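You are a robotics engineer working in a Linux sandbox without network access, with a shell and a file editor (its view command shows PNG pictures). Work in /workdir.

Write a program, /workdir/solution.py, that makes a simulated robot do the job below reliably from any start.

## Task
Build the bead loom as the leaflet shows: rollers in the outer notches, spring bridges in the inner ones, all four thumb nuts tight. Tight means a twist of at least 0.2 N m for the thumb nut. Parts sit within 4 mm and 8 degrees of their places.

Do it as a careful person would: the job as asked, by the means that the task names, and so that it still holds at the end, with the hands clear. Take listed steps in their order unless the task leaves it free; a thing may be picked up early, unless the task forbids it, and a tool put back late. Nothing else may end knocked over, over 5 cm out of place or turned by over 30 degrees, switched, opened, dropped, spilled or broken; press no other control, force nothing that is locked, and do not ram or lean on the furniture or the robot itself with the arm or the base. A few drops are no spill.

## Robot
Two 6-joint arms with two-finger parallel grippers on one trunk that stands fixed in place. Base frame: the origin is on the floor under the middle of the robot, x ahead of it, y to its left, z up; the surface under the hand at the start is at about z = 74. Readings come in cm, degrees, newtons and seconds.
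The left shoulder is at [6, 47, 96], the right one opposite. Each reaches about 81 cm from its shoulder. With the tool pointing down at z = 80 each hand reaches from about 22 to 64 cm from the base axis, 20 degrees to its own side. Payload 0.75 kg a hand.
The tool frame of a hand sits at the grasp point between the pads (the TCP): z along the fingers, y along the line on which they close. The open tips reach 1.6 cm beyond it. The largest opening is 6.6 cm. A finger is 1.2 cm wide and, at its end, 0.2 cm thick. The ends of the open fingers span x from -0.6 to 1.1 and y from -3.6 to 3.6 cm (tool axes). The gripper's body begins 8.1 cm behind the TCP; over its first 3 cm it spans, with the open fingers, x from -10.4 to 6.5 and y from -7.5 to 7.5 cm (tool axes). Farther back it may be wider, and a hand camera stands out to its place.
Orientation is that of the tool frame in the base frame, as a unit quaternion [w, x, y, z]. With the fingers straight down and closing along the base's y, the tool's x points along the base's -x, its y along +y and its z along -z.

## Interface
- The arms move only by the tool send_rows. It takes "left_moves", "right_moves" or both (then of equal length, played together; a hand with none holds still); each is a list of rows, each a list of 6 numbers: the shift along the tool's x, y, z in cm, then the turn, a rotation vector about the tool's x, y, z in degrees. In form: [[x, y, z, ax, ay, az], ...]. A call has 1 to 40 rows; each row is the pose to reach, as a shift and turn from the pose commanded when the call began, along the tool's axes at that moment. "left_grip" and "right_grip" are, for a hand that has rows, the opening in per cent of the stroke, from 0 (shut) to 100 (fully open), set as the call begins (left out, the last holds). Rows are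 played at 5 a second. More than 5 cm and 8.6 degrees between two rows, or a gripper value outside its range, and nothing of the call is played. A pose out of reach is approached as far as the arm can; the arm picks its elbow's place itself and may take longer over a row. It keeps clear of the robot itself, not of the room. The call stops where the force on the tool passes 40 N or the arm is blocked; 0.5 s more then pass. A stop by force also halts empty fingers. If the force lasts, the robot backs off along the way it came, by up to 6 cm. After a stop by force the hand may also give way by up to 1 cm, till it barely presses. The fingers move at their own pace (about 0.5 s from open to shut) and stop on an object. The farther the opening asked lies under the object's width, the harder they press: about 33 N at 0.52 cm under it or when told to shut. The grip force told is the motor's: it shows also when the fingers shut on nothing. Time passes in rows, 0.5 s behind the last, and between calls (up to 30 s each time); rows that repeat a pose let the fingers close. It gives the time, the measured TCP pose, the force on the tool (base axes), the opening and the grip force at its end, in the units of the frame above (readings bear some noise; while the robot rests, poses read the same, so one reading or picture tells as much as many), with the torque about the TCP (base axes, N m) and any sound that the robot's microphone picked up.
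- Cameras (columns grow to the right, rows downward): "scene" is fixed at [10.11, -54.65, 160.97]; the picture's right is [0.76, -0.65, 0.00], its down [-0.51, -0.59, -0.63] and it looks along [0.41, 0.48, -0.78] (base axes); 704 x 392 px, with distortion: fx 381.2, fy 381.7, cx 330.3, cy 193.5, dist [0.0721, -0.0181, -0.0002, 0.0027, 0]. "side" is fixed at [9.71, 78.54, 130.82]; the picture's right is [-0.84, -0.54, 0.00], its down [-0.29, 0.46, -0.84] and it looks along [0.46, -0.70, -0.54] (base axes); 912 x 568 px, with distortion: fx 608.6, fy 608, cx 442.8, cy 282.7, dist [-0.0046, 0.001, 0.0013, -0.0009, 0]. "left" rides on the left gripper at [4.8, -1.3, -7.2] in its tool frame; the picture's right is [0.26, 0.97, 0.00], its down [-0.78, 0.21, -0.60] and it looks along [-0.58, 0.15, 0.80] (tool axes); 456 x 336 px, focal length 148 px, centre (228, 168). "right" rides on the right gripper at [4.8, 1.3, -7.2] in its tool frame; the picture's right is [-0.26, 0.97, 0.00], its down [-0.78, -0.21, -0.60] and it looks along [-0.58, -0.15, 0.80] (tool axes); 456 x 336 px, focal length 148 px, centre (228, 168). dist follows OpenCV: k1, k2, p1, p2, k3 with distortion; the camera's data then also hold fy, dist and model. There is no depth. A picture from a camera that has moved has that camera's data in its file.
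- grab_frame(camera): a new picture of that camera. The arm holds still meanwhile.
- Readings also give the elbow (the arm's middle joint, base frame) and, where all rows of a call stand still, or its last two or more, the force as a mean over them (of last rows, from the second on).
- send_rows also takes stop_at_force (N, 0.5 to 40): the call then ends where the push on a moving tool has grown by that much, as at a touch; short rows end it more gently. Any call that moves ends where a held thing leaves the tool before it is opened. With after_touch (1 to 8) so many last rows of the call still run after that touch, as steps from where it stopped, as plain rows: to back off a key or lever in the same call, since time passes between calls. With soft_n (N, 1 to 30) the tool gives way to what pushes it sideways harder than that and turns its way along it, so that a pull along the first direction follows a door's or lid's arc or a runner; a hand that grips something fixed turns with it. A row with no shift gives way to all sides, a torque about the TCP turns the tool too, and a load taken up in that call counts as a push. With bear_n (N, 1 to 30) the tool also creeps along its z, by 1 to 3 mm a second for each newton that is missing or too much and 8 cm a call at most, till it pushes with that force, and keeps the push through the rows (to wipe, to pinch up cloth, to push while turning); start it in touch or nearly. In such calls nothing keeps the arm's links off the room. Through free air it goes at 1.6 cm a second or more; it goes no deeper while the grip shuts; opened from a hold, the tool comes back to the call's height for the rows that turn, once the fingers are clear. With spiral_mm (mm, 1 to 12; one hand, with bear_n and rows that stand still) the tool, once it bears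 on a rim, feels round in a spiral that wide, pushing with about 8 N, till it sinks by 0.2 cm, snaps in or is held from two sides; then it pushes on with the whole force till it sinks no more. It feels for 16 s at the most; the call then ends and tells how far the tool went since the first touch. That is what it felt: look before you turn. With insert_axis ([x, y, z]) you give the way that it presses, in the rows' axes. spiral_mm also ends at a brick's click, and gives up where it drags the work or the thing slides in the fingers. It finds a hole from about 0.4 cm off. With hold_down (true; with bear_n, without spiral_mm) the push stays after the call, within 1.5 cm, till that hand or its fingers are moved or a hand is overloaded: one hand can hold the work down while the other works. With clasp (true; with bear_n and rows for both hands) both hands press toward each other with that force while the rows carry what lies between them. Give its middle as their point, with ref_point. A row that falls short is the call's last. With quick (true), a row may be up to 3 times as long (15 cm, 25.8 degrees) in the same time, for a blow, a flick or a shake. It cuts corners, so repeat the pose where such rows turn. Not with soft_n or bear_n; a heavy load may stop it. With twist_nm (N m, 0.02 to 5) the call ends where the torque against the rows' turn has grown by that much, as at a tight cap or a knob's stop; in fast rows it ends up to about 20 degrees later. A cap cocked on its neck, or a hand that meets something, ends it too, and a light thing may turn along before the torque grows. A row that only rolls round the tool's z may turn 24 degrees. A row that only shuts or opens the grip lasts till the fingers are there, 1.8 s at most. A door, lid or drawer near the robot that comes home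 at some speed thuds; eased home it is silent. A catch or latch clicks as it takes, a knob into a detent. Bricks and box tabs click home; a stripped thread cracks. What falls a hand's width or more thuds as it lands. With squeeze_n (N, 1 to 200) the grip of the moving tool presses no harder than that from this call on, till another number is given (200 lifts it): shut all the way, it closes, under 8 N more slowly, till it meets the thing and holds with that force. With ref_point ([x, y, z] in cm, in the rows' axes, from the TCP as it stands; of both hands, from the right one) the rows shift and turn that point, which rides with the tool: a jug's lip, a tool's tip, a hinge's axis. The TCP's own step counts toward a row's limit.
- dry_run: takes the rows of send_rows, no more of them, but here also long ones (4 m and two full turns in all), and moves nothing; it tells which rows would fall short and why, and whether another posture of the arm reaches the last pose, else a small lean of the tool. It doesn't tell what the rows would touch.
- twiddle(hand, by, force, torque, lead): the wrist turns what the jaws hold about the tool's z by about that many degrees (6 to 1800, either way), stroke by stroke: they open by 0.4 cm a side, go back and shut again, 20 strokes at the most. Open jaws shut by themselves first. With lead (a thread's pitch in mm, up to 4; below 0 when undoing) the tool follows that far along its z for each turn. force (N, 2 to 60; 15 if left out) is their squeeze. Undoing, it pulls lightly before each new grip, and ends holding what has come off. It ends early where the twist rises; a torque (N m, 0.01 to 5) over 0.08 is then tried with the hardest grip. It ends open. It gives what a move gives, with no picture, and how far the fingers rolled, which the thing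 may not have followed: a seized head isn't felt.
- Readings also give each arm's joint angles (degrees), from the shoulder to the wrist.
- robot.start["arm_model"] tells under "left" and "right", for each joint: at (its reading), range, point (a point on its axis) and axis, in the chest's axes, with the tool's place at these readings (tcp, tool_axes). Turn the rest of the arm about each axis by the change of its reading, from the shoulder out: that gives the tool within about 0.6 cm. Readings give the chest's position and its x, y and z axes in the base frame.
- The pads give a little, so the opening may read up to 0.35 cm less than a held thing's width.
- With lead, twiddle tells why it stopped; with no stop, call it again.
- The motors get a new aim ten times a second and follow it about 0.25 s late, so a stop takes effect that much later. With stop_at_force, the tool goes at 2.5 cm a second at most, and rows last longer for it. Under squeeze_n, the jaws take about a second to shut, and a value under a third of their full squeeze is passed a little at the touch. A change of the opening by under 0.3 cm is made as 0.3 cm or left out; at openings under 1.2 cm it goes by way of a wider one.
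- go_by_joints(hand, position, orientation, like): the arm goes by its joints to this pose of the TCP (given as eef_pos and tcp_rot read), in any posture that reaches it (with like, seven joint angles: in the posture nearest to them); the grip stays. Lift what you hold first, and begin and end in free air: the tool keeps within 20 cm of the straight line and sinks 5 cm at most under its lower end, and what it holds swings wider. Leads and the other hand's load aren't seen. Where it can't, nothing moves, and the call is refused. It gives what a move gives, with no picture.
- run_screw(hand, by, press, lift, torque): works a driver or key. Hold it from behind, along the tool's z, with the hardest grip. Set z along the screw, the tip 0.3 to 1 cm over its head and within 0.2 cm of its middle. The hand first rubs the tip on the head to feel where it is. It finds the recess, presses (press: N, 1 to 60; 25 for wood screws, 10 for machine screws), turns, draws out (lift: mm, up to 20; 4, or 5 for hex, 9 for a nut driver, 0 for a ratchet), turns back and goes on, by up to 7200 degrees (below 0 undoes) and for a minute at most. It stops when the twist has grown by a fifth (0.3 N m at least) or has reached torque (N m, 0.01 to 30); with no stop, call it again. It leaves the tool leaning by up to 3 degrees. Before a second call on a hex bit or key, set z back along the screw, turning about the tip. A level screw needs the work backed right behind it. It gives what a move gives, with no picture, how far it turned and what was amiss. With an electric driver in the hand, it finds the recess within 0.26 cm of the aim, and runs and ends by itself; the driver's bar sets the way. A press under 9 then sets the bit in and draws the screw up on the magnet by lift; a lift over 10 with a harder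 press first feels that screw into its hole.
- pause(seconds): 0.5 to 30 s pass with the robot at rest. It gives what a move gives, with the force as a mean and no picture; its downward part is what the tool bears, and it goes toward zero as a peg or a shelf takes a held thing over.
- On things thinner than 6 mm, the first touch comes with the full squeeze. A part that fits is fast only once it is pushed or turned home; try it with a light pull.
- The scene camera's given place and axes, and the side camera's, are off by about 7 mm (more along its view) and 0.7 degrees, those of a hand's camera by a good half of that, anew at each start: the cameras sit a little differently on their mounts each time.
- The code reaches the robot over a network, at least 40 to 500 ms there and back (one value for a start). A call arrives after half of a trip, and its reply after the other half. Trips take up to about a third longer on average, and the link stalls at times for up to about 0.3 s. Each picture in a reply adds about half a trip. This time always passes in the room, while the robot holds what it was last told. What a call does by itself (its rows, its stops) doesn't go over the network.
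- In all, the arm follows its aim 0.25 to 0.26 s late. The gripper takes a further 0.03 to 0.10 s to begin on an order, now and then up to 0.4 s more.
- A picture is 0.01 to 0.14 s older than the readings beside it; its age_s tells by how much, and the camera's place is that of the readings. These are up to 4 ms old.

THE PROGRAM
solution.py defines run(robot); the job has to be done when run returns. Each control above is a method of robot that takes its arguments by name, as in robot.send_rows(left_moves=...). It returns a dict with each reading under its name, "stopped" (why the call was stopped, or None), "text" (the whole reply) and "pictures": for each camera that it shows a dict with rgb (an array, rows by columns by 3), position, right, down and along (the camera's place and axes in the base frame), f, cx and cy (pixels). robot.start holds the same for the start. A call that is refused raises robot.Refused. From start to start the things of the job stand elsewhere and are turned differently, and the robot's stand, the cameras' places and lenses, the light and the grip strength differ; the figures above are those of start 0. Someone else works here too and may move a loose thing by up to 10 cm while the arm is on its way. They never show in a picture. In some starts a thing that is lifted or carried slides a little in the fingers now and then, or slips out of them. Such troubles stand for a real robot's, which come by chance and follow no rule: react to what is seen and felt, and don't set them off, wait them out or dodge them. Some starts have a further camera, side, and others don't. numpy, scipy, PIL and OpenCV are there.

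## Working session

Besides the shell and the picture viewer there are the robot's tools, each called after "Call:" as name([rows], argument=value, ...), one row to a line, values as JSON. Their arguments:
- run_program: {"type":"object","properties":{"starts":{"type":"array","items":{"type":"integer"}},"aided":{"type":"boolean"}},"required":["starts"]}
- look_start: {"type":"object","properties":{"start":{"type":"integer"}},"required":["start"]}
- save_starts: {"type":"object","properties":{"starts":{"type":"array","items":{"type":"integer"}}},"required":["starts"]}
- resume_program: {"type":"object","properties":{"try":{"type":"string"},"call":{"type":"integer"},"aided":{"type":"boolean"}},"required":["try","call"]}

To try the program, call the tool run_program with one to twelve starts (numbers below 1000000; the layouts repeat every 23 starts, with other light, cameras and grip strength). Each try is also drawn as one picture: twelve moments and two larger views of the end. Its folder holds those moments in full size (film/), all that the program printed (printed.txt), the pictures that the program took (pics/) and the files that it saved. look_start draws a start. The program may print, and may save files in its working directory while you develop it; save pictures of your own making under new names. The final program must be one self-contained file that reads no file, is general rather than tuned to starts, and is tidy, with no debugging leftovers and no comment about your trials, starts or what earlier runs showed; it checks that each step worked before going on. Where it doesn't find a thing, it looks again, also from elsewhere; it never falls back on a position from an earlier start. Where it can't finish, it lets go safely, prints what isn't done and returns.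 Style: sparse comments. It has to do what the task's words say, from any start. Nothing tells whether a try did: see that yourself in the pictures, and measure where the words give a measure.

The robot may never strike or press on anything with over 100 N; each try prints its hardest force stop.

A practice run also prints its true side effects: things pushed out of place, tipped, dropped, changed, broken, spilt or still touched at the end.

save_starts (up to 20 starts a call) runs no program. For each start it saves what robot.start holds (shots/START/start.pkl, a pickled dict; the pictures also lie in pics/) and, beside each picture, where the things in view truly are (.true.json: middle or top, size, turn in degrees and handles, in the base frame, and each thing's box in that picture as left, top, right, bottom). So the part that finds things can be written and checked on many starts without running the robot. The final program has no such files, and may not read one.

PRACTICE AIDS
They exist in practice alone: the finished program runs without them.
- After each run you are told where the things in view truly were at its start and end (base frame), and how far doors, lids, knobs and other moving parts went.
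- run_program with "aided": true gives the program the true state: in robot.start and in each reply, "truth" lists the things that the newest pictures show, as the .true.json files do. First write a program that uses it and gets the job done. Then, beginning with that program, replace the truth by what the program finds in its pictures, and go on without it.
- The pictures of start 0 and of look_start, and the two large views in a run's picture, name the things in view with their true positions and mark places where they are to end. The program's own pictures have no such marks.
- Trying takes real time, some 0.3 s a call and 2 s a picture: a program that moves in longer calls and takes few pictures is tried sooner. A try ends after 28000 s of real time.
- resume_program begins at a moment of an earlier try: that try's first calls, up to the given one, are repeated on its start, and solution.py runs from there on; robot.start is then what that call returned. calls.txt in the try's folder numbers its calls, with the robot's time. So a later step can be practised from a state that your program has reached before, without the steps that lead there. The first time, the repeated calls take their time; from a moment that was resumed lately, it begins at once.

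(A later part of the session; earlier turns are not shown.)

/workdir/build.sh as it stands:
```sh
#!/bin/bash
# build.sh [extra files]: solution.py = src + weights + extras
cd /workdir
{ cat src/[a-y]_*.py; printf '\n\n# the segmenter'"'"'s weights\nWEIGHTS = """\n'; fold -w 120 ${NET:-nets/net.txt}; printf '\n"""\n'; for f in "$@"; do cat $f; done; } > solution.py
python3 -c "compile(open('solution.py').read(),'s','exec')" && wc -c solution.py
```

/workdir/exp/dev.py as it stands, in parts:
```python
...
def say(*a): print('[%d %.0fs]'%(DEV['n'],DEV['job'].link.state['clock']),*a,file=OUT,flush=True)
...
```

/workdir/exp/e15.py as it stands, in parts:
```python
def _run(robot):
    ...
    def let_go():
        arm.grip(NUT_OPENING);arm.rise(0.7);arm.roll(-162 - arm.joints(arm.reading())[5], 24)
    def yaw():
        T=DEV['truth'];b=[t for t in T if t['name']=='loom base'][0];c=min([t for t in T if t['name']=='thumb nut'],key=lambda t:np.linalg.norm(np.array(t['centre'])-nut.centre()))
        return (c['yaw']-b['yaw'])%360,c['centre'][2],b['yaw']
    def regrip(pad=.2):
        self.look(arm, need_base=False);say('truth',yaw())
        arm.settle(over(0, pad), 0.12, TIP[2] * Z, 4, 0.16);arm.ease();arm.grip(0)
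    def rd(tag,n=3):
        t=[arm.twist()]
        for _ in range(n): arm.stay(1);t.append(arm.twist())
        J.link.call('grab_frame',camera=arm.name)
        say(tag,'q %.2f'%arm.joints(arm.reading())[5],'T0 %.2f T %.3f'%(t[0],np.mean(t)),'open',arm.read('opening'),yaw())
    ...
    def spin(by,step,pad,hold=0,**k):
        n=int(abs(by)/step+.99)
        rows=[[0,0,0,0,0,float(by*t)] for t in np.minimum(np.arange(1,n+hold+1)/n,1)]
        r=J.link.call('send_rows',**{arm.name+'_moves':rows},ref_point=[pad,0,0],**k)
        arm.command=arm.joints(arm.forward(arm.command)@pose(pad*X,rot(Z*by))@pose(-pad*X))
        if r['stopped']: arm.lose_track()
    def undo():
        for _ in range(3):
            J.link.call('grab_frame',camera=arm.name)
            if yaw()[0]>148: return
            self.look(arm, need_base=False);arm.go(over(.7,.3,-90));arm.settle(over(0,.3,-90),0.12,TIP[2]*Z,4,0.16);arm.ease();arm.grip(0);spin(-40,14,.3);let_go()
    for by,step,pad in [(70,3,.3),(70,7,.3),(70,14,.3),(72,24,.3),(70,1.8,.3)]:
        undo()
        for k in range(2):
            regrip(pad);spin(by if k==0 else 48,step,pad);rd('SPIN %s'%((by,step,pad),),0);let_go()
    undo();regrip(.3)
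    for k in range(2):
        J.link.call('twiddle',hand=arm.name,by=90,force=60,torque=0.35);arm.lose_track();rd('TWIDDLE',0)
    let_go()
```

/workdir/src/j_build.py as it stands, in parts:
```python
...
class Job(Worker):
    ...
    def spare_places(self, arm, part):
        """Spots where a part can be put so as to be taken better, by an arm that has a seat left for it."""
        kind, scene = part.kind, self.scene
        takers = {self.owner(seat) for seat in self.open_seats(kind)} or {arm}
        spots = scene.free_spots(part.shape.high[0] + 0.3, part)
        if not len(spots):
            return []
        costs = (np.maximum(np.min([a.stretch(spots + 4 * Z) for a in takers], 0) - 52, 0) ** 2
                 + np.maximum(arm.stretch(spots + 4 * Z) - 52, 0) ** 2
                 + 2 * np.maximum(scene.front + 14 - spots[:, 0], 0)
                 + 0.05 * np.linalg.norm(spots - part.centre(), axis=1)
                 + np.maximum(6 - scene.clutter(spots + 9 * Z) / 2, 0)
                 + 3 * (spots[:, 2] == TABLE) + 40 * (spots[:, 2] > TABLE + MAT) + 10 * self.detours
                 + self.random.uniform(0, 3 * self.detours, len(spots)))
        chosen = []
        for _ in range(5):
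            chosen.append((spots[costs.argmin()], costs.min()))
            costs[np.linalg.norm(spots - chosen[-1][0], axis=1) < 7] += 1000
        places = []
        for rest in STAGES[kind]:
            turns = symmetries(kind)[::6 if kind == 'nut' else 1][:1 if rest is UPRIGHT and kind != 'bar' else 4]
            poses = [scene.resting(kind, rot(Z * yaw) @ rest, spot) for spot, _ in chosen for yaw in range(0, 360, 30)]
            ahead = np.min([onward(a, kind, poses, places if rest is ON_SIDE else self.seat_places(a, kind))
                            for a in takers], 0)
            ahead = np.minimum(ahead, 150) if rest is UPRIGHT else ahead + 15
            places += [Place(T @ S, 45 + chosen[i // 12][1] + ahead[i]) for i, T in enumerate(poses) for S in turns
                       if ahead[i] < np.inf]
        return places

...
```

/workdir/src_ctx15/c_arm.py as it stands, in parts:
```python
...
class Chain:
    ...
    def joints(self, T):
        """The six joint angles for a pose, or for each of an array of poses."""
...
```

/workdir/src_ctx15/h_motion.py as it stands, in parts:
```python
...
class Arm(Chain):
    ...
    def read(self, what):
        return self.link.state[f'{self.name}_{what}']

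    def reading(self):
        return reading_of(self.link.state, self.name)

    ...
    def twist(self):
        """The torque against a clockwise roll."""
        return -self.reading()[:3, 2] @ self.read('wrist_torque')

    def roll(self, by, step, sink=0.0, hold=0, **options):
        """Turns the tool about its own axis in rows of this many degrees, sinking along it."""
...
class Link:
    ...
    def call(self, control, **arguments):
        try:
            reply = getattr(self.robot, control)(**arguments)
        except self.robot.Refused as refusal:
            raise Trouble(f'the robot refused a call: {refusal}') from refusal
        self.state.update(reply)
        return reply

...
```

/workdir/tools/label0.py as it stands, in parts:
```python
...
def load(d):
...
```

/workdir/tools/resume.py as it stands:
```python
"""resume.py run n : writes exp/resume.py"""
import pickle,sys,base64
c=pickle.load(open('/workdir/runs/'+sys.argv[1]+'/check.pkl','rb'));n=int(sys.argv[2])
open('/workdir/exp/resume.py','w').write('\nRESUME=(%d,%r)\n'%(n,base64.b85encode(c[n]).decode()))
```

Call:
resume_program(try="044_start230", call=1129, aided=true)

```text
start 230: the program ran to its end; ended at 2299 s after 256 calls; force stops 0; side effects: none; picture: runs/048_start230/film.png
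truly, at the start (base frame, cm): loom base middle [48.8, -2.3, 78.4], turned -98.0 degrees; warp roller middle [42.8, 45.1, 75.1], turned 106.0 degrees; spring bridge middle [51.5, 30.5, 76.3], turned 89.0 degrees; loom cheek middle [65.4, 29.9, 77.5], turned -178.0 degrees; clamp bar middle [58.2, 23.2, 75.3], turned -85.0 degrees; loom cheek middle [77.5, 36.8, 76.7], turned 108.0 degrees; clamp bar middle [54.7, 22.9, 75.3], turned 104.0 degrees; warp roller middle [41.5, -42.4, 75.6], turned -37.0 degrees; spring bridge middle [47.7, -26.1, 76.3], turned -159.0 degrees; loom cheek middle [64.0, -22.8, 77.5], turned -33.0 degrees; clamp bar middle [53.6, -24.1, 75.3], turned 66.0 degrees; loom cheek middle [63.1, -38.9, 77.5], turned -86.0 degrees; clamp bar middle [56.3, -37.7, 75.3], turned -38.0 degrees; thumb nut middle [42.4, 19.2, 75.3], turned 95.0 degrees; thumb nut middle [61.5, 34.6, 75.5], turned 115.0 degrees; thumb nut middle [40.6, -23.2, 74.8], turned -178.0 degrees
truly, at the end (base frame, cm): loom base middle [37.1, -1.6, 78.4], turned -92.0 degrees; warp roller middle [37.5, 10.2, 80.0], turned 88.0 degrees; spring bridge middle [37.4, 6.5, 81.1], turned 88.0 degrees; loom cheek middle [32.6, 8.5, 78.2], turned 88.0 degrees; clamp bar middle [42.3, 8.2, 81.0], turned -92.0 degrees; loom cheek middle [42.2, 8.2, 78.2], turned 88.0 degrees; clamp bar middle [32.6, 8.5, 81.0], turned 88.0 degrees; warp roller middle [36.6, -13.4, 80.0], turned -92.0 degrees; spring bridge middle [37.0, -9.7, 81.1], turned 88.0 degrees; loom cheek middle [41.6, -11.8, 78.2], turned 88.0 degrees; clamp bar middle [32.0, -11.4, 81.0], turned 88.0 degrees; loom cheek middle [32.0, -11.4, 78.2], turned -92.0 degrees; clamp bar middle [41.6, -11.8, 81.0], turned 88.0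 degrees; thumb nut middle [42.2, 8.2, 82.3], turned -151.0 degrees; thumb nut middle [32.6, 8.5, 82.3], turned 51.0 degrees; thumb nut middle [32.0, -11.5, 82.3], turned -129.0 degrees
seated ccccrrbbbbbbnnnn cpu 6 ['132460']
```

```bash
cd /workdir && cp final_v1.py solution.py; grep -v "| head pan, tilt: [^/]*$" runs/048_start230/dev.txt | cut -c1-330 | tail -n +9
```

```text
[1192 2056s]   > send_rows {'twist_nm': 0.15} | stopped in row 18 (left hand): the torque grew by the amount asked; the commanded pose is now the measured one
[1210 2076s] truth (163.0, 82.3, -99.0)
[1215 2086s] SPIN (70, 3, 0.3) q -93.06 T0 0.09 T 0.088 open 2.43 (143.0, 82.3, -99.0)
[1219 2089s] truth (144.0, 82.3, -99.0)
[1225 2098s] SPIN (70, 3, 0.3) q -114.27 T0 0.08 T 0.081 open 2.43 (142.0, 82.3, -98.0)
[1241 2116s] truth (161.0, 82.3, -98.0)
[1248 2124s] SPIN (70, 7, 0.3) q -92.76 T0 0.05 T 0.048 open 2.39 (142.0, 82.3, -98.0)
[1252 2128s] truth (142.0, 82.3, -98.0)
[1258 2135s] SPIN (70, 7, 0.3) q -114.22 T0 0.00 T 0.001 open 2.43 (143.0, 82.3, -98.0)
[1276 2155s] truth (160.0, 82.3, -98.0)
[1283 2162s] SPIN (70, 14, 0.3) q -92.37 T0 0.09 T 0.088 open 2.28 (142.0, 82.3, -97.0)
[1287 2166s] truth (142.0, 82.3, -97.0)
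[1295 2174s] SPIN (70, 14, 0.3) q -114.51 T0 0.04 T 0.042 open 0.0 (142.0, 82.3, -97.0)
[1310 2191s] truth (159.0, 82.3, -97.0)
[1315 2196s] SPIN (72, 24, 0.3) q -90.59 T0 0.04 T 0.044 open 2.43 (141.0, 82.3, -97.0)
[1319 2200s] truth (141.0, 82.3, -97.0)
[1324 2205s] SPIN (72, 24, 0.3) q -114.81 T0 0.03 T 0.030 open 2.47 (141.0, 82.3, -97.0)
[1340 2222s] truth (158.0, 82.3, -97.0)
[1346 2236s] SPIN (70, 1.8, 0.3) q -92.24 T0 0.08 T 0.078 open 2.28 (143.0, 82.3, -96.0)
[1350 2240s] truth (143.0, 82.3, -96.0)
[1356 2250s] SPIN (70, 1.8, 0.3) q -114.68 T0 0.13 T 0.126 open 2.43 (143.0, 82.3, -96.0)
[1374 2270s] truth (157.0, 82.3, -96.0)
[1379 2293s]   > twiddle {'hand': 'left', 'by': 90, 'force': 60, 'torque': 0.35} | fingers rolled: 61.0 / strokes: 2 / stopped: the grip shut on nothing
[1380 2293s] TWIDDLE q -84.23 T0 -0.03 T -0.028 open 0.0 (143.0, 82.3, -92.0)
[1381 2295s]   > twiddle {'hand': 'left', 'by': 90, 'force': 60, 'torque': 0.35} | fingers rolled: 0.0 / strokes: 0 / stopped: the jaws are shut, and hold nothing
[1382 2295s] TWIDDLE q -84.23 T0 0.03 T 0.032 open 0.0 (143.0, 82.3, -92.0)
```

```bash
cd /workdir
cat > tools/t_force.py <<'E'
import glob,pickle
import numpy as np
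out=[]
for d in sorted(glob.glob('../runs/04[34]_*')+glob.glob('../runs/03[56]_*')):
    try: L=pickle.load(open(d+'/log.pkl','rb'))
    except Exception as e: continue
    f=[[e['state'][s+'_gripper_force'] for e in L if e['state'][s+'_gripper_force']>10] for s in('left','right')]
    out.append([round(float(np.median(x)),1) for x in f])
print(sorted(out))
E
(cd tools; python3 t_force.py)
python3 - <<'E'
s=open('exp/e15.py').read()
s=s[:s.index("    for by,step,pad in")]+'''    for pad,step in [(.2,1.5),(.3,1.5),(.2,.8),(.3,.8)]:
        undo();regrip(pad);t=0;held=0;turned=0
        while held<14 and turned<75 and arm.read('opening')>2:
            if t>.17: arm.roll(step,step/39);held+=1;turned+=step
            else: arm.roll(3,3,hold=3);turned+=3
            t=arm.twist();say('   q %.1f T %.2f open %.2f'%(arm.joints(arm.reading())[5],t,arm.read('opening')))
            if held%4==1 and t>.17: J.link.call('grab_frame',camera=arm.name);say('      truth',held,yaw())
        rd('HOLD %s'%((pad,step),),0);let_go()
'''
open('exp/e15.py','w').write(s.replace("for _ in range(3):\n            J.link","for _ in range(5):\n            J.link").replace("spin(-40,14,.3)","spin(-40,1.01,.3)"))
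E
./build.sh exp/resume.py exp/dev.py exp/e15.py
```

```text
[[20.0, 19.9], [21.1, 21.1], [22.0, 22.0], [22.9, 23.1], [24.0, 24.0], [24.9, 25.1], [25.1, 25.1], [25.9, 26.0], [26.1, 26.1], [26.1, 26.1], [26.9, 27.1], [27.0, 27.0], [27.1, 27.2], [28.0, 28.0], [30.1, 30.0], [30.9, 31.0], [31.0, 30.9], [31.0, 31.0], [32.0, 31.9], [32.0, 31.9], [32.0, 32.1], [32.8, 33.0], [32.9, 32.9], [32.9, 32.9], [32.9, 33.0], [32.9, 33.0], [32.9, 33.0], [32.9, 33.0], [33.0, 32.9], [33.0, 32.9], [33.0, 33.0], [33.0, 33.0], [33.0, 33.0], [33.0, 33.0], [33.0, 33.0], [33.0, 33.0], [33.0, 33.0], [33.0, 33.0], [33.0, 33.0], [33.0, 33.0], [33.0, 33.1], [33.0, 33.1], [33.0, 33.1], [33.1, 33.0], [33.1, 33.0], [33.1, 33.0], [33.1, 33.0], [33.1, 33.0]]
353144 solution.py
```

Call:
resume_program(try="044_start230", call=1129, aided=true)

```text
start 230: the program ran to its end; ended at 2966 s after 374 calls; force stops 0; side effects: none; picture: runs/049_start230/film.png
truly, at the start (base frame, cm): loom base middle [48.8, -2.3, 78.4], turned -98.0 degrees; warp roller middle [42.8, 45.1, 75.1], turned 106.0 degrees; spring bridge middle [51.5, 30.5, 76.3], turned 89.0 degrees; loom cheek middle [65.4, 29.9, 77.5], turned -178.0 degrees; clamp bar middle [58.2, 23.2, 75.3], turned -85.0 degrees; loom cheek middle [77.5, 36.8, 76.7], turned 108.0 degrees; clamp bar middle [54.7, 22.9, 75.3], turned 104.0 degrees; warp roller middle [41.5, -42.4, 75.6], turned -37.0 degrees; spring bridge middle [47.7, -26.1, 76.3], turned -159.0 degrees; loom cheek middle [64.0, -22.8, 77.5], turned -33.0 degrees; clamp bar middle [53.6, -24.1, 75.3], turned 66.0 degrees; loom cheek middle [63.1, -38.9, 77.5], turned -86.0 degrees; clamp bar middle [56.3, -37.7, 75.3], turned -38.0 degrees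; thumb nut middle [42.4, 19.2, 75.3], turned 95.0 degrees; thumb nut middle [61.5, 34.6, 75.5], turned 115.0 degrees; thumb nut middle [40.6, -23.2, 74.8], turned -178.0 degrees
truly, at the end (base frame, cm): loom base middle [38.3, -0.9, 78.4], turned -98.0 degrees; warp roller middle [40.0, 10.8, 80.0], turned 82.0 degrees; spring bridge middle [39.5, 7.1, 81.1], turned 82.0 degrees; loom cheek middle [34.9, 9.6, 78.2], turned 82.0 degrees; clamp bar middle [44.5, 8.3, 81.0], turned -98.0 degrees; loom cheek middle [44.4, 8.3, 78.2], turned 82.0 degrees; clamp bar middle [34.9, 9.6, 81.0], turned 81.0 degrees; warp roller middle [36.6, -12.6, 80.0], turned -98.0 degrees; spring bridge middle [37.3, -9.0, 81.1], turned 82.0 degrees; loom cheek middle [41.7, -11.4, 78.2], turned 82.0 degrees; clamp bar middle [32.3, -10.1, 81.0], turned 82.0 degrees; loom cheek middle [32.3, -10.1, 78.2], turned -98.0 degrees; clamp bar middle [41.7, -11.5, 81.0], turned 82.0 degrees; thumb nut middle [44.5, 8.4, 82.3], turned -156.0 degrees; thumb nut middle [34.9, 9.7, 82.3], turned 27.0 degrees; thumb nut middle [32.2, -10.1, 82.3], turned -134.0 degrees
seated ccccrrbbbbbbnnnn cpu 8 ['132480']
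```

```bash
cd /workdir && cp final_v1.py solution.py; grep -v "| head pan, tilt: [^/]*$" runs/049_start230/dev.txt | cut -c1-330 | tail -n +9 | sed 's/^\[[0-9]* //; s/    q//; s/ open//' | tr '\n' ';'
```

```text
2057s]   > send_rows {'twist_nm': 0.15} | stopped in row 18 (left hand): the torque grew by the amount asked; the commanded pose is now the measured one;2085s] truth (185.0, 82.3, -98.0);2090s] -159.6 T 0.02 2.47;2092s] -156.5 T 0.01 2.47;2094s] -154.0 T 0.06 2.47;2096s] -150.4 T 0.03 2.47;2097s] -147.6 T 0.02 2.47;2099s] -144.7 T 0.02 2.47;2101s] -141.4 T 0.08 2.47;2103s] -139.1 T 0.03 2.47;2105s] -136.1 T 0.09 2.47;2106s] -132.3 T 0.00 2.43;2108s] -129.8 T 0.06 2.43;2110s] -126.8 T 0.08 2.43;2112s] -123.9 T 0.10 2.43;2114s] -121.4 T 0.19 2.43;2122s] -119.8 T 0.09 2.43;2124s] -116.9 T 0.14 2.43;2126s] -114.6 T 0.23 2.43;2126s]       truth 1 (150.0, 82.3, -98.0);2135s] -112.4 T 0.18 2.43;2144s] -111.2 T 0.17 2.43;2145s] -109.0 T 0.29 2.43;2154s] -106.9 T 0.25 2.43;2163s] -105.4 T 0.18 2.43;2163s]       truth 5 (143.0, 82.3, -98.0);2172s] -103.8 T 0.18 2.47;2181s] -102.5 T 0.22 2.47;2190s] -100.9 T 0.26 2.43;2198s] -99.2 T 0.24 2.47;2198s]       truth 9 (138.0, 82.3, -98.0);2208s] -98.1 T 0.23 2.47;2216s] -96.1 T 0.23 2.47;2225s] -95.0 T 0.26 2.47;2234s] -93.3 T 0.25 2.47;2234s]       truth 13 (134.0, 82.3, -98.0);2243s] -91.9 T 0.21 2.47;2243s] HOLD (0.2, 1.5) q -91.91 T0 0.21 T 0.208 2.47 (133.0, 82.3, -98.0);2351s] truth (139.0, 82.3, -98.0);2356s] -161.0 T 0.24 2.43;2365s] -159.3 T 0.29 2.43;2365s]       truth 1 (137.0, 82.3, -98.0);2374s] -157.8 T 0.27 2.47;2383s] -156.4 T 0.23 2.47;2392s] -154.8 T 0.25 2.47;2400s] -153.1 T 0.28 2.47;2400s]       truth 5 (132.0, 82.3, -98.0);2410s] -151.9 T 0.25 2.47;2418s] -150.4 T 0.24 2.47;2427s] -148.5 T 0.27 2.47;2436s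] -147.4 T 0.25 2.47;2436s]       truth 9 (128.0, 82.3, -98.0);2445s] -145.7 T 0.26 2.47;2454s] -144.0 T 0.19 2.51;2462s] -142.9 T 0.26 2.51;2471s] -141.2 T 0.23 2.51;2471s]       truth 13 (126.0, 82.3, -98.0);2480s] -139.4 T 0.21 2.51;2480s] HOLD (0.3, 1.5) q -139.39 T0 0.21 T 0.207 2.51 (125.0, 82.3, -98.0);2593s] truth (131.0, 82.3, -98.0);2599s] -160.1 T 0.12 2.43;2601s] -158.0 T 0.22 2.43;2610s] -157.1 T 0.19 2.43;2610s]       truth 1 (131.0, 82.3, -98.0);2619s] -156.4 T 0.19 2.43;2627s] -155.4 T 0.17 2.43;2636s] -154.5 T 0.27 2.43;2645s] -153.9 T 0.19 2.43;2645s]       truth 5 (129.0, 82.3, -98.0);2654s] -153.1 T 0.26 2.43;2663s] -152.3 T 0.22 2.43;2672s] -151.6 T 0.21 2.43;2680s] -150.8 T 0.29 2.43;2680s]       truth 9 (128.0, 82.3, -98.0);2689s] -150.1 T 0.27 2.43;2698s] -149.4 T 0.20 2.43;2707s] -148.6 T 0.22 2.43;2716s] -147.8 T 0.24 2.43;2716s]       truth 13 (125.0, 82.3, -98.0);2725s] -147.0 T 0.24 2.47;2725s] HOLD (0.2, 0.8) q -146.96 T0 0.24 T 0.237 2.47 (125.0, 82.3, -98.0);2831s] truth (131.0, 82.3, -98.0);2836s] -160.7 T 0.14 2.43;2838s] -157.9 T 0.19 2.43;2847s] -157.0 T 0.20 2.43;2847s]       truth 1 (131.0, 82.3, -98.0);2856s] -156.3 T 0.18 2.43;2865s] -155.4 T 0.24 2.43;2874s] -154.7 T 0.25 2.43;2882s] -154.0 T 0.27 2.43;2882s]       truth 5 (129.0, 82.3, -98.0);2891s] -153.3 T 0.19 2.43;2900s] -152.3 T 0.21 2.43;2909s] -151.7 T 0.20 2.43;2918s] -150.9 T 0.26 2.43;2918s]       truth 9 (127.0, 82.3, -98.0);2927s] -150.2 T 0.25 2.43;2935s] -149.4 T 0.27 2.43;2944s] -148.6 T 0.22 2.43;2953s] -148.0 T 0.27 2.43;2953s]       truth 13 (125.0, 82.3, -98.0);2962s] -147.1 T 0.26 2.43;2962s] HOLD (0.3, 0.8) q -147.11 T0 0.26 T 0.264 2.43 (125.0, 82.3, -98.0);
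```

```bash
cd /workdir; ls; cat src/l_nut.py; cat tools/t_force.py; cat exp/e15.py; cat exp/dev.py
```

```text
build.sh
data
exp
final_v1.py
nets
pics
runs
shots
solution.py
src
src_ctx10
src_ctx11
src_ctx12
src_ctx13
src_ctx15
src_ctx4
src_ctx5
src_ctx6
src_ctx7
src_ctx8
src_ctx9
start0
tools
view

    # ---- tightening a nut

    def tighten(self, seat):
        """Runs a nut down stroke by stroke, then twists it home in small steps."""
        nut, stud = seat.part, seat.T[:3, 3] * [1, 1, 0]
        arm = self.owner(seat)

        def over(height, pad=0.08):
            tips = max(nut.T[2, 3] + 0.75, NUT_GRIP) + height
            T = pose(apply(self.scene.base.T, stud + (tips + TIP[2]) * Z), downward(0))
            return T @ pose(R=rot(Z * (-STROKE / 2 - arm.joints(arm.wanted(T))[5]))) @ pose(-pad * X)

        def sunk(by):
            nut.T = shifted(nut.T, max(-by, NUT_Z - nut.T[2, 3]) * Z)

        def let_go():
            arm.grip(NUT_OPENING)
            arm.rise(0.7)
            arm.roll(-STROKE / 2 - arm.joints(arm.reading())[5], 24)

        def regrip(pad):
            for lower in (0, 0.12, 0.24):
                self.look(arm, need_base=False)
                arm.settle(over(-lower, pad), 0.12, TIP[2] * Z, 4, 0.16)
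                arm.ease()
                arm.grip(0)
                if 2.1 < arm.read('opening') < 2.8:
                    return
                sunk(0.2)
                let_go()
            raise Trouble('the fingers did not close on the nut')

        def twist_home():
            regrip(0.2)
            twists = [0]
            while len(twists) < 16 and max(twists) < 0.34:
                arm.roll(3, 3, hold=3)
                twists.append(arm.twist() - friction)
            let_go()
            return max(twists)

        self.park(self.other(arm))
        self.travel(arm, arm.within_reach(over(2.5)), NUT_OPENING + 0.4)
        self.look(arm)
        arm.settle(over(1.2), 0.12, TIP[2] * Z)
        idle, peaks, seat.threaded = [], [0], True
        for _ in range(11):
            regrip(0.08)
            stopped = arm.roll(STROKE, 14, PITCH * STROKE / 360, twist_nm=0.15)['stopped']
            if not stopped and arm.read('opening') > 2.1:
                idle.append(arm.twist())
                sunk(PITCH * STROKE / 360)
            let_go()
            if stopped or len(idle) > 8:
                friction = max(np.median(idle), 0) if idle else 0.05
                peaks = [twist_home()]
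                if peaks[0] > 0.14 or not stopped:
                    break
        while 0.14 < max(peaks) < (0.3 if len(peaks) < 3 else 0.24) and len(peaks) < 5:
            peaks.append(twist_home())
        sunk(THREAD)
        T, share = self.seen_pose(nut, [self.overlook(arm, over(-1.5), roll) for roll in (0, 90)])
        down = share > 0.12 and T[2, 3] < NUT_Z + 0.35
        seat.threaded, seat.tight = down or max(peaks) > 0.14, down and max(peaks) > 0.21
        if not seat.tight:
            raise Trouble('the nut is not tight on its bar')
import glob,pickle
import numpy as np
out=[]
for d in sorted(glob.glob('../runs/04[34]_*')+glob.glob('../runs/03[56]_*')):
    try: L=pickle.load(open(d+'/log.pkl','rb'))
    except Exception as e: continue
    f=[[e['state'][s+'_gripper_force'] for e in L if e['state'][s+'_gripper_force']>10] for s in('left','right')]
    out.append([round(float(np.median(x)),1) for x in f])
print(sorted(out))


def _run(robot):
    J=self=Job(robot)
    seat=J.next_seat()
    nut, stud = seat.part, seat.T[:3, 3] * [1, 1, 0]
    arm = self.owner(seat)
    def over(height, pad=0.08, q=-162):
        tips = max(nut.T[2, 3] + 0.75, NUT_GRIP) + height
        T = pose(apply(self.scene.base.T, stud + (tips + TIP[2]) * Z), downward(0))
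        return T @ pose(R=rot(Z * (q - arm.joints(arm.wanted(T))[5]))) @ pose(-pad * X)
    def let_go():
        arm.grip(NUT_OPENING);arm.rise(0.7);arm.roll(-162 - arm.joints(arm.reading())[5], 24)
    def yaw():
        T=DEV['truth'];b=[t for t in T if t['name']=='loom base'][0];c=min([t for t in T if t['name']=='thumb nut'],key=lambda t:np.linalg.norm(np.array(t['centre'])-nut.centre()))
        return (c['yaw']-b['yaw'])%360,c['centre'][2],b['yaw']
    def regrip(pad=.2):
        self.look(arm, need_base=False);say('truth',yaw())
        arm.settle(over(0, pad), 0.12, TIP[2] * Z, 4, 0.16);arm.ease();arm.grip(0)
    def rd(tag,n=3):
        t=[arm.twist()]
        for _ in range(n): arm.stay(1);t.append(arm.twist())
        J.link.call('grab_frame',camera=arm.name)
        say(tag,'q %.2f'%arm.joints(arm.reading())[5],'T0 %.2f T %.3f'%(t[0],np.mean(t)),'open',arm.read('opening'),yaw())
    def sunk(by): nut.T = shifted(nut.T, max(-by, NUT_Z - nut.T[2, 3]) * Z)
    self.park(self.other(arm))
    self.travel(arm, arm.within_reach(over(2.5)), NUT_OPENING + 0.4);self.look(arm);arm.settle(over(1.2), 0.12, TIP[2] * Z)
    say(DEV['truth'][-1])
    for _ in range(9):
        regrip(.08)
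        stopped = arm.roll(STROKE, 14, PITCH * STROKE / 360, twist_nm=0.15)['stopped']
        sunk(PITCH * STROKE / 360)
        if stopped: break
        let_go()
    let_go()
    def spin(by,step,pad,hold=0,**k):
        n=int(abs(by)/step+.99)
        rows=[[0,0,0,0,0,float(by*t)] for t in np.minimum(np.arange(1,n+hold+1)/n,1)]
        r=J.link.call('send_rows',**{arm.name+'_moves':rows},ref_point=[pad,0,0],**k)
        arm.command=arm.joints(arm.forward(arm.command)@pose(pad*X,rot(Z*by))@pose(-pad*X))
        if r['stopped']: arm.lose_track()
    def undo():
        for _ in range(5):
            J.link.call('grab_frame',camera=arm.name)
            if yaw()[0]>148: return
            self.look(arm, need_base=False);arm.go(over(.7,.3,-90));arm.settle(over(0,.3,-90),0.12,TIP[2]*Z,4,0.16);arm.ease();arm.grip(0);spin(-40,1.01,.3);let_go()
    for pad,step in [(.2,1.5),(.3,1.5),(.2,.8),(.3,.8)]:
        undo();regrip(pad);t=0;held=0;turned=0
        while held<14 and turned<75 and arm.read('opening')>2:
            if t>.17: arm.roll(step,step/39);held+=1;turned+=step
            else: arm.roll(3,3,hold=3);turned+=3
            t=arm.twist();say('   q %.1f T %.2f open %.2f'%(arm.joints(arm.reading())[5],t,arm.read('opening')))
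            if held%4==1 and t>.17: J.link.call('grab_frame',camera=arm.name);say('      truth',held,yaw())
        rd('HOLD %s'%((pad,step),),0);let_go()


# ======== development logging
import pickle, sys, time, traceback
np.set_printoptions(precision=2,suppress=True,linewidth=250)
LOG=[];DEV={'n':0,'truth':[],'tr':[],'tw':[]};OUT=open('dev.txt','w')
NAMES={'loom base':'base','loom cheek':'cheek','warp roller':'roller','spring bridge':'bridge','clamp bar':'bar','thumb nut':'nut'}
CAP=4000
class Cap(Exception): pass
def say(*a): print('[%d %.0fs]'%(DEV['n'],DEV['job'].link.state['clock']),*a,file=OUT,flush=True)
def snap(job,view):
    if job.scene is None: return None
    return [(b.kind,b.pose(view).copy(),'held' if isinstance(b.on,Chain) else 'seat' if b.on else '') for b in job.scene.bodies()]
def true_seat(job,part):
    T=DEV['truth'];b=[t for t in T if t['name']=='loom base'];c=[t for t in T if NAMES.get(t['name'])==part.kind]
    if not b or not c: return None
    B=pose([*b[0]['centre'][:2],TABLE],rot(Z*b[0]['yaw']));B=B@pose(R=rot(Z*(180*(B[:3,0]@job.scene.base.T[:3,0]<0))));want=apply(inv(job.scene.base.T),part.centre())
    t=min(c,key=lambda t:np.linalg.norm(apply(inv(B),t['centre'])-want));return apply(inv(B),t['centre'])-want,(t['yaw']-b[0]['yaw']+45)%90-45,t['tilt']
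def _wrap(cls,name):
    def deco(f):
        old=getattr(cls,name);setattr(cls,name,lambda s,*a,**k:f(old,s,*a,**k))
    return deco
@_wrap(Link,'call')
def _(old,s,control,**k):
    if s.state['clock']>CAP: raise Cap
    r=old(s,control,**k);DEV['n']+=1;DEV['last']=r
    if control=='grab_frame': DEV['truth']=r.get('truth') or []
    extra=' / '.join(l for l in r['text'].split('\n') if 'reach' in l or not l.startswith(('left','right','chest','clock')))
    if control!='grab_frame' and (r['stopped'] or control!='send_rows' or extra and not(extra.startswith('stops so') and '/' not in extra)): say('  >',control,{a:b for a,b in k.items() if 'moves' not in a and 'axis' not in a},'|',extra)
    return r
@_wrap(Worker,'__init__')
def _(old,s,robot): DEV['job']=s;old(s,robot)
@_wrap(Worker,'picture')
def _(old,s,arm):
    v=old(s,arm);r=DEV['last'];p=dict(r['pictures'][arm.name]);data=cv2.imencode('.png',p['rgb'])[1].tobytes();fn='pics%d.bin'%(len(LOG)//110)
    with open(fn,'ab') as f: p['rgb']=(fn,f.tell(),len(data));f.write(data)
    v.entry=dict(n=DEV['n'],cam=arm.name,pic=p,truth=pickle.dumps(r.get('truth')),state={k:x for k,x in s.link.state.items() if k not in('pictures','truth','text')});LOG.append(v.entry);return v
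def keep(job,v): v.entry.update(tool=v.tool.copy(),mount=v.arm.mount,slack=v.arm.slack.copy(),bodies=snap(job,v))
@_wrap(Worker,'survey')
def _(old,s,*a):
    old(s,*a)
    for v in s.scene.views:
        if 'tool' not in v.entry: keep(s,v);v.entry['survey']=1
    say('survey',len(s.scene.parts),'base',s.base_state(),'stretch %.1f'%s.base_stretch(s.base_state()),'front',s.scene.front,[t['centre'][:2]+[t['yaw']] for t in DEV['truth'] if 'base' in t['name']],*[a.slack[:6].round(1) for a in s.arms])
@_wrap(Worker,'look')
def _(old,s,arm,*a,**k):
    v=old(s,arm,*a,**k);keep(s,v);DEV['view']=v;return v
@_wrap(Scene,'update')
def _(old,s,v):
    T=s.base.T;ok=old(s,v);f,l=v.support(s.base,s.bodies())
    if not ok or gap(T,s.base.T)[0]>.5 or f<.5*l-10: say('   base',ok,np.round(gap(T,s.base.T),2),'support',round(f),round(l))
    if not ok: keep(DEV['job'],v)
    return ok
@_wrap(Worker,'inspect')
def _(old,s,arm,part,*a):
    T=part.T;DEV.pop('view',0)
    try: return old(s,arm,part,*a)
    finally:
        if 'view' in DEV: keep(s,DEV['view']);say('inspect',part.kind,part.centre(),'up',part.T[2,:3],'moved',np.round(gap(T,part.T),2),'fix',arm.fix)
_refit=refit_held
def refit_held(part,view,trust):
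    T=part.T;_refit(part,view,trust);f=view.support(part,[]);a,b=view.fill(part,[])
    if part.T is not T or f[0]<.5*f[1]: say('  held',offset(T,part.T,part.shape.middle),'support',np.round(f,0),'fill %.2f'%(a/(b+1e-6)),'open',view.opening)
@_wrap(Worker,'take')
def _(old,s,arm,part,g):
    say('take',arm.name,part.kind,'tilt %.0f'%tilt(part.T@g.T),'cost',g.cost,'w',g.width,'q',arm.joints(part.T@g.T).round());old(s,arm,part,g)
@_wrap(Worker,'set_down')
def _(old,s,arm,T): say('set_down',T[:3,3],T[2,:3],'tilt %.0f'%tilt(T@inv(arm.held.T)));old(s,arm,T)
@_wrap(Job,'misfit')
def _(old,s,part,local):
    e=old(s,part,local);arm=part.on
    if isinstance(arm,Chain) and DEV.get('mf')!=DEV['n']: DEV['mf']=DEV['n'];say('    misfit',e,'F',arm.read('wrist_force'))
    return e
@_wrap(Job,'check_seat')
def _(old,s,seat,v,*a):
    part=seat.part;t=true_seat(s,part);old(s,seat,v,*a)
    if a and part in s.scene.parts: say('ADOPTED',seat.kind,seat.T[:2,3],t)
    if not a and (len(v)==2 or not seat.part): say('SEATED' if seat.part else 'UNSEATED',seat.kind,seat.T[:2,3],'truth',t)
@_wrap(Job,'seen_pose')
def _(old,s,part,views):
    T,sh=old(s,part,views);o=offset(part.T,T,part.shape.middle)
    if len(views)==2 or .05<sh<.5 or o[2]>.25 and sh>.1: say('   seen',part.kind,o,'%.2f'%sh,np.round(views[0].support(part,s.scene.bodies())) if views else '')
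    return T,sh
@_wrap(Job,'free_hands')
def _(old,s):
    e=sys.exc_info()[1]
    if e: say('TROUBLE',e if isinstance(e,Trouble) else traceback.format_exc());DEV['tr'].append(str(e)[:40])
    old(s)
@_wrap(Arm,'arrive')
def _(old,s,origin,command,free):
    old(s,origin,command,free);d,a=gap(s.forward(command),s.reading())
    if d>2.5 or a>5 and free: say('   LAG',s.name,round(d,1),round(a,1),'cmd',command.round(),'now',s.joints(s.reading()).round(),'sag',s.sag.round(1))
@_wrap(Arm,'twist')
def _(old,s): t=old(s);DEV['tw'].append(round(float(t),2));return t
@_wrap(Job,'tighten')
def _(old,s,seat):
    DEV['tw']=[];b=s.base_state()
    try: old(s,seat)
    finally: say('NUT',seat.T[:2,3],seat.tight,DEV['tw'],'base moved',s.base_state()-b,'truth',true_seat(s,seat.part))
@_wrap(Worker,'hand_over')
def _(old,s,arm,place):
    o=s.other(arm);say('HANDOVER',place.T[:3,3],'q',arm.joints(place.T@inv(arm.held.T)).round(),o.joints(place.T@place.grasp.T).round(),'gap %.1f'%hand_gap(inv(arm.held.T),arm.grasp.opening,place.grasp.T,place.grasp.opening));old(s,arm,place)
@_wrap(Worker,'close_on')
def _(old,s,arm,part,g):
    try: old(s,arm,part,g)
    finally:
        if abs(arm.read('opening')-g.width+.1)>.12: say('  closed at',arm.read('opening'),'for',g.width)
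@_wrap(Worker,'shove')
def _(old,s,arm,part):
    def mv(a,*t,**k): Worker.move(s,a,*t,**k);say('    push err',a.error(t[-1]),'F',a.read('wrist_force'))
    T=part.T;s.move=mv
    try: r=old(s,arm,part)
    finally: del s.move
    say('SHOVE',r,part.kind,offset(T,part.T,part.shape.middle));return r
@_wrap(Link,'play')
def _(old,s,paths,*a,**k):
    o=[x.read('opening') for x in paths]
    try: old(s,paths,*a,**k)
    finally:
        if len(paths)>1: say('DRAG',[len(p) for p in paths.values()],o,[(x.read('opening'),x.read('wrist_force'),round(float(tilt(x.tool())))) for x in paths])
CHECK={}
def checkpoint(J):
    S=J.scene;B=S.bodies()
    CHECK[DEV['n']]=dict(bodies=[(b.kind,b.T,b.on is S.base) for b in B],seats=[(B.index(s.part) if s.part in B else None,s.tight) for s in J.seats],front=S.front,corner=S.corner,leaflet=S.leaflet.T,
        field=zlib.compress(np.clip(S.field*4,-120,120).round().astype(np.int8).tobytes()),shape=S.field.shape,arms=[{k:getattr(a,k) for k in('slack','mount','sag','fix','command','lead','lost')} for a in J.arms])
    CHECK[DEV['n']]=pickle.dumps((CHECK[DEV['n']],{k:v for k,v in J.link.state.items() if k in('arm_model','chest position')}));say('checkpoint')
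for _n in('fit_part','tighten','move_base'):
    if hasattr(Job,_n):
        @_wrap(Job,_n)
        def _(old,s,*a):
            if not any(x.held for x in s.arms): checkpoint(s)
            return old(s,*a)
def restore(J):
    c,_=pickle.loads(base64.b85decode(RESUME[1]));DEV['n']=RESUME[0];S=J.scene=Scene.__new__(Scene);B=[Body(k,T) for k,T,_ in c['bodies']];S.base,S.mats,S.parts,S.views=B[0],B[1:3],B[3:],[]
    for b,(_,_,on) in zip(B,c['bodies']): b.on=S.base if on else None
    for s,(i,t) in zip(J.seats,c['seats']): s.part,s.tight=i and B[i],t
    S.leaflet=Body('leaflet',c['leaflet']);S.front,S.corner,S.field=c['front'],c['corner'],np.frombuffer(zlib.decompress(c['field']),np.int8).reshape(c['shape'])/4
    for a,d in zip(J.arms,c['arms']): vars(a).update(d)
@_wrap(Job,'__init__')
def _(old,s,robot):
    if 'RESUME' in globals():
        for k,v in pickle.loads(base64.b85decode(RESUME[1]))[1].items(): robot.start.setdefault(k,v)
    old(s,robot)
    if 'RESUME' in globals():
        restore(s);s.review=lambda:vars(s).pop('review')
_run=run
def run(robot):
    try: _run(robot)
    except Cap: print('CAP')
    except Exception: traceback.print_exc(file=OUT);print(traceback.format_exc()[-300:])
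```

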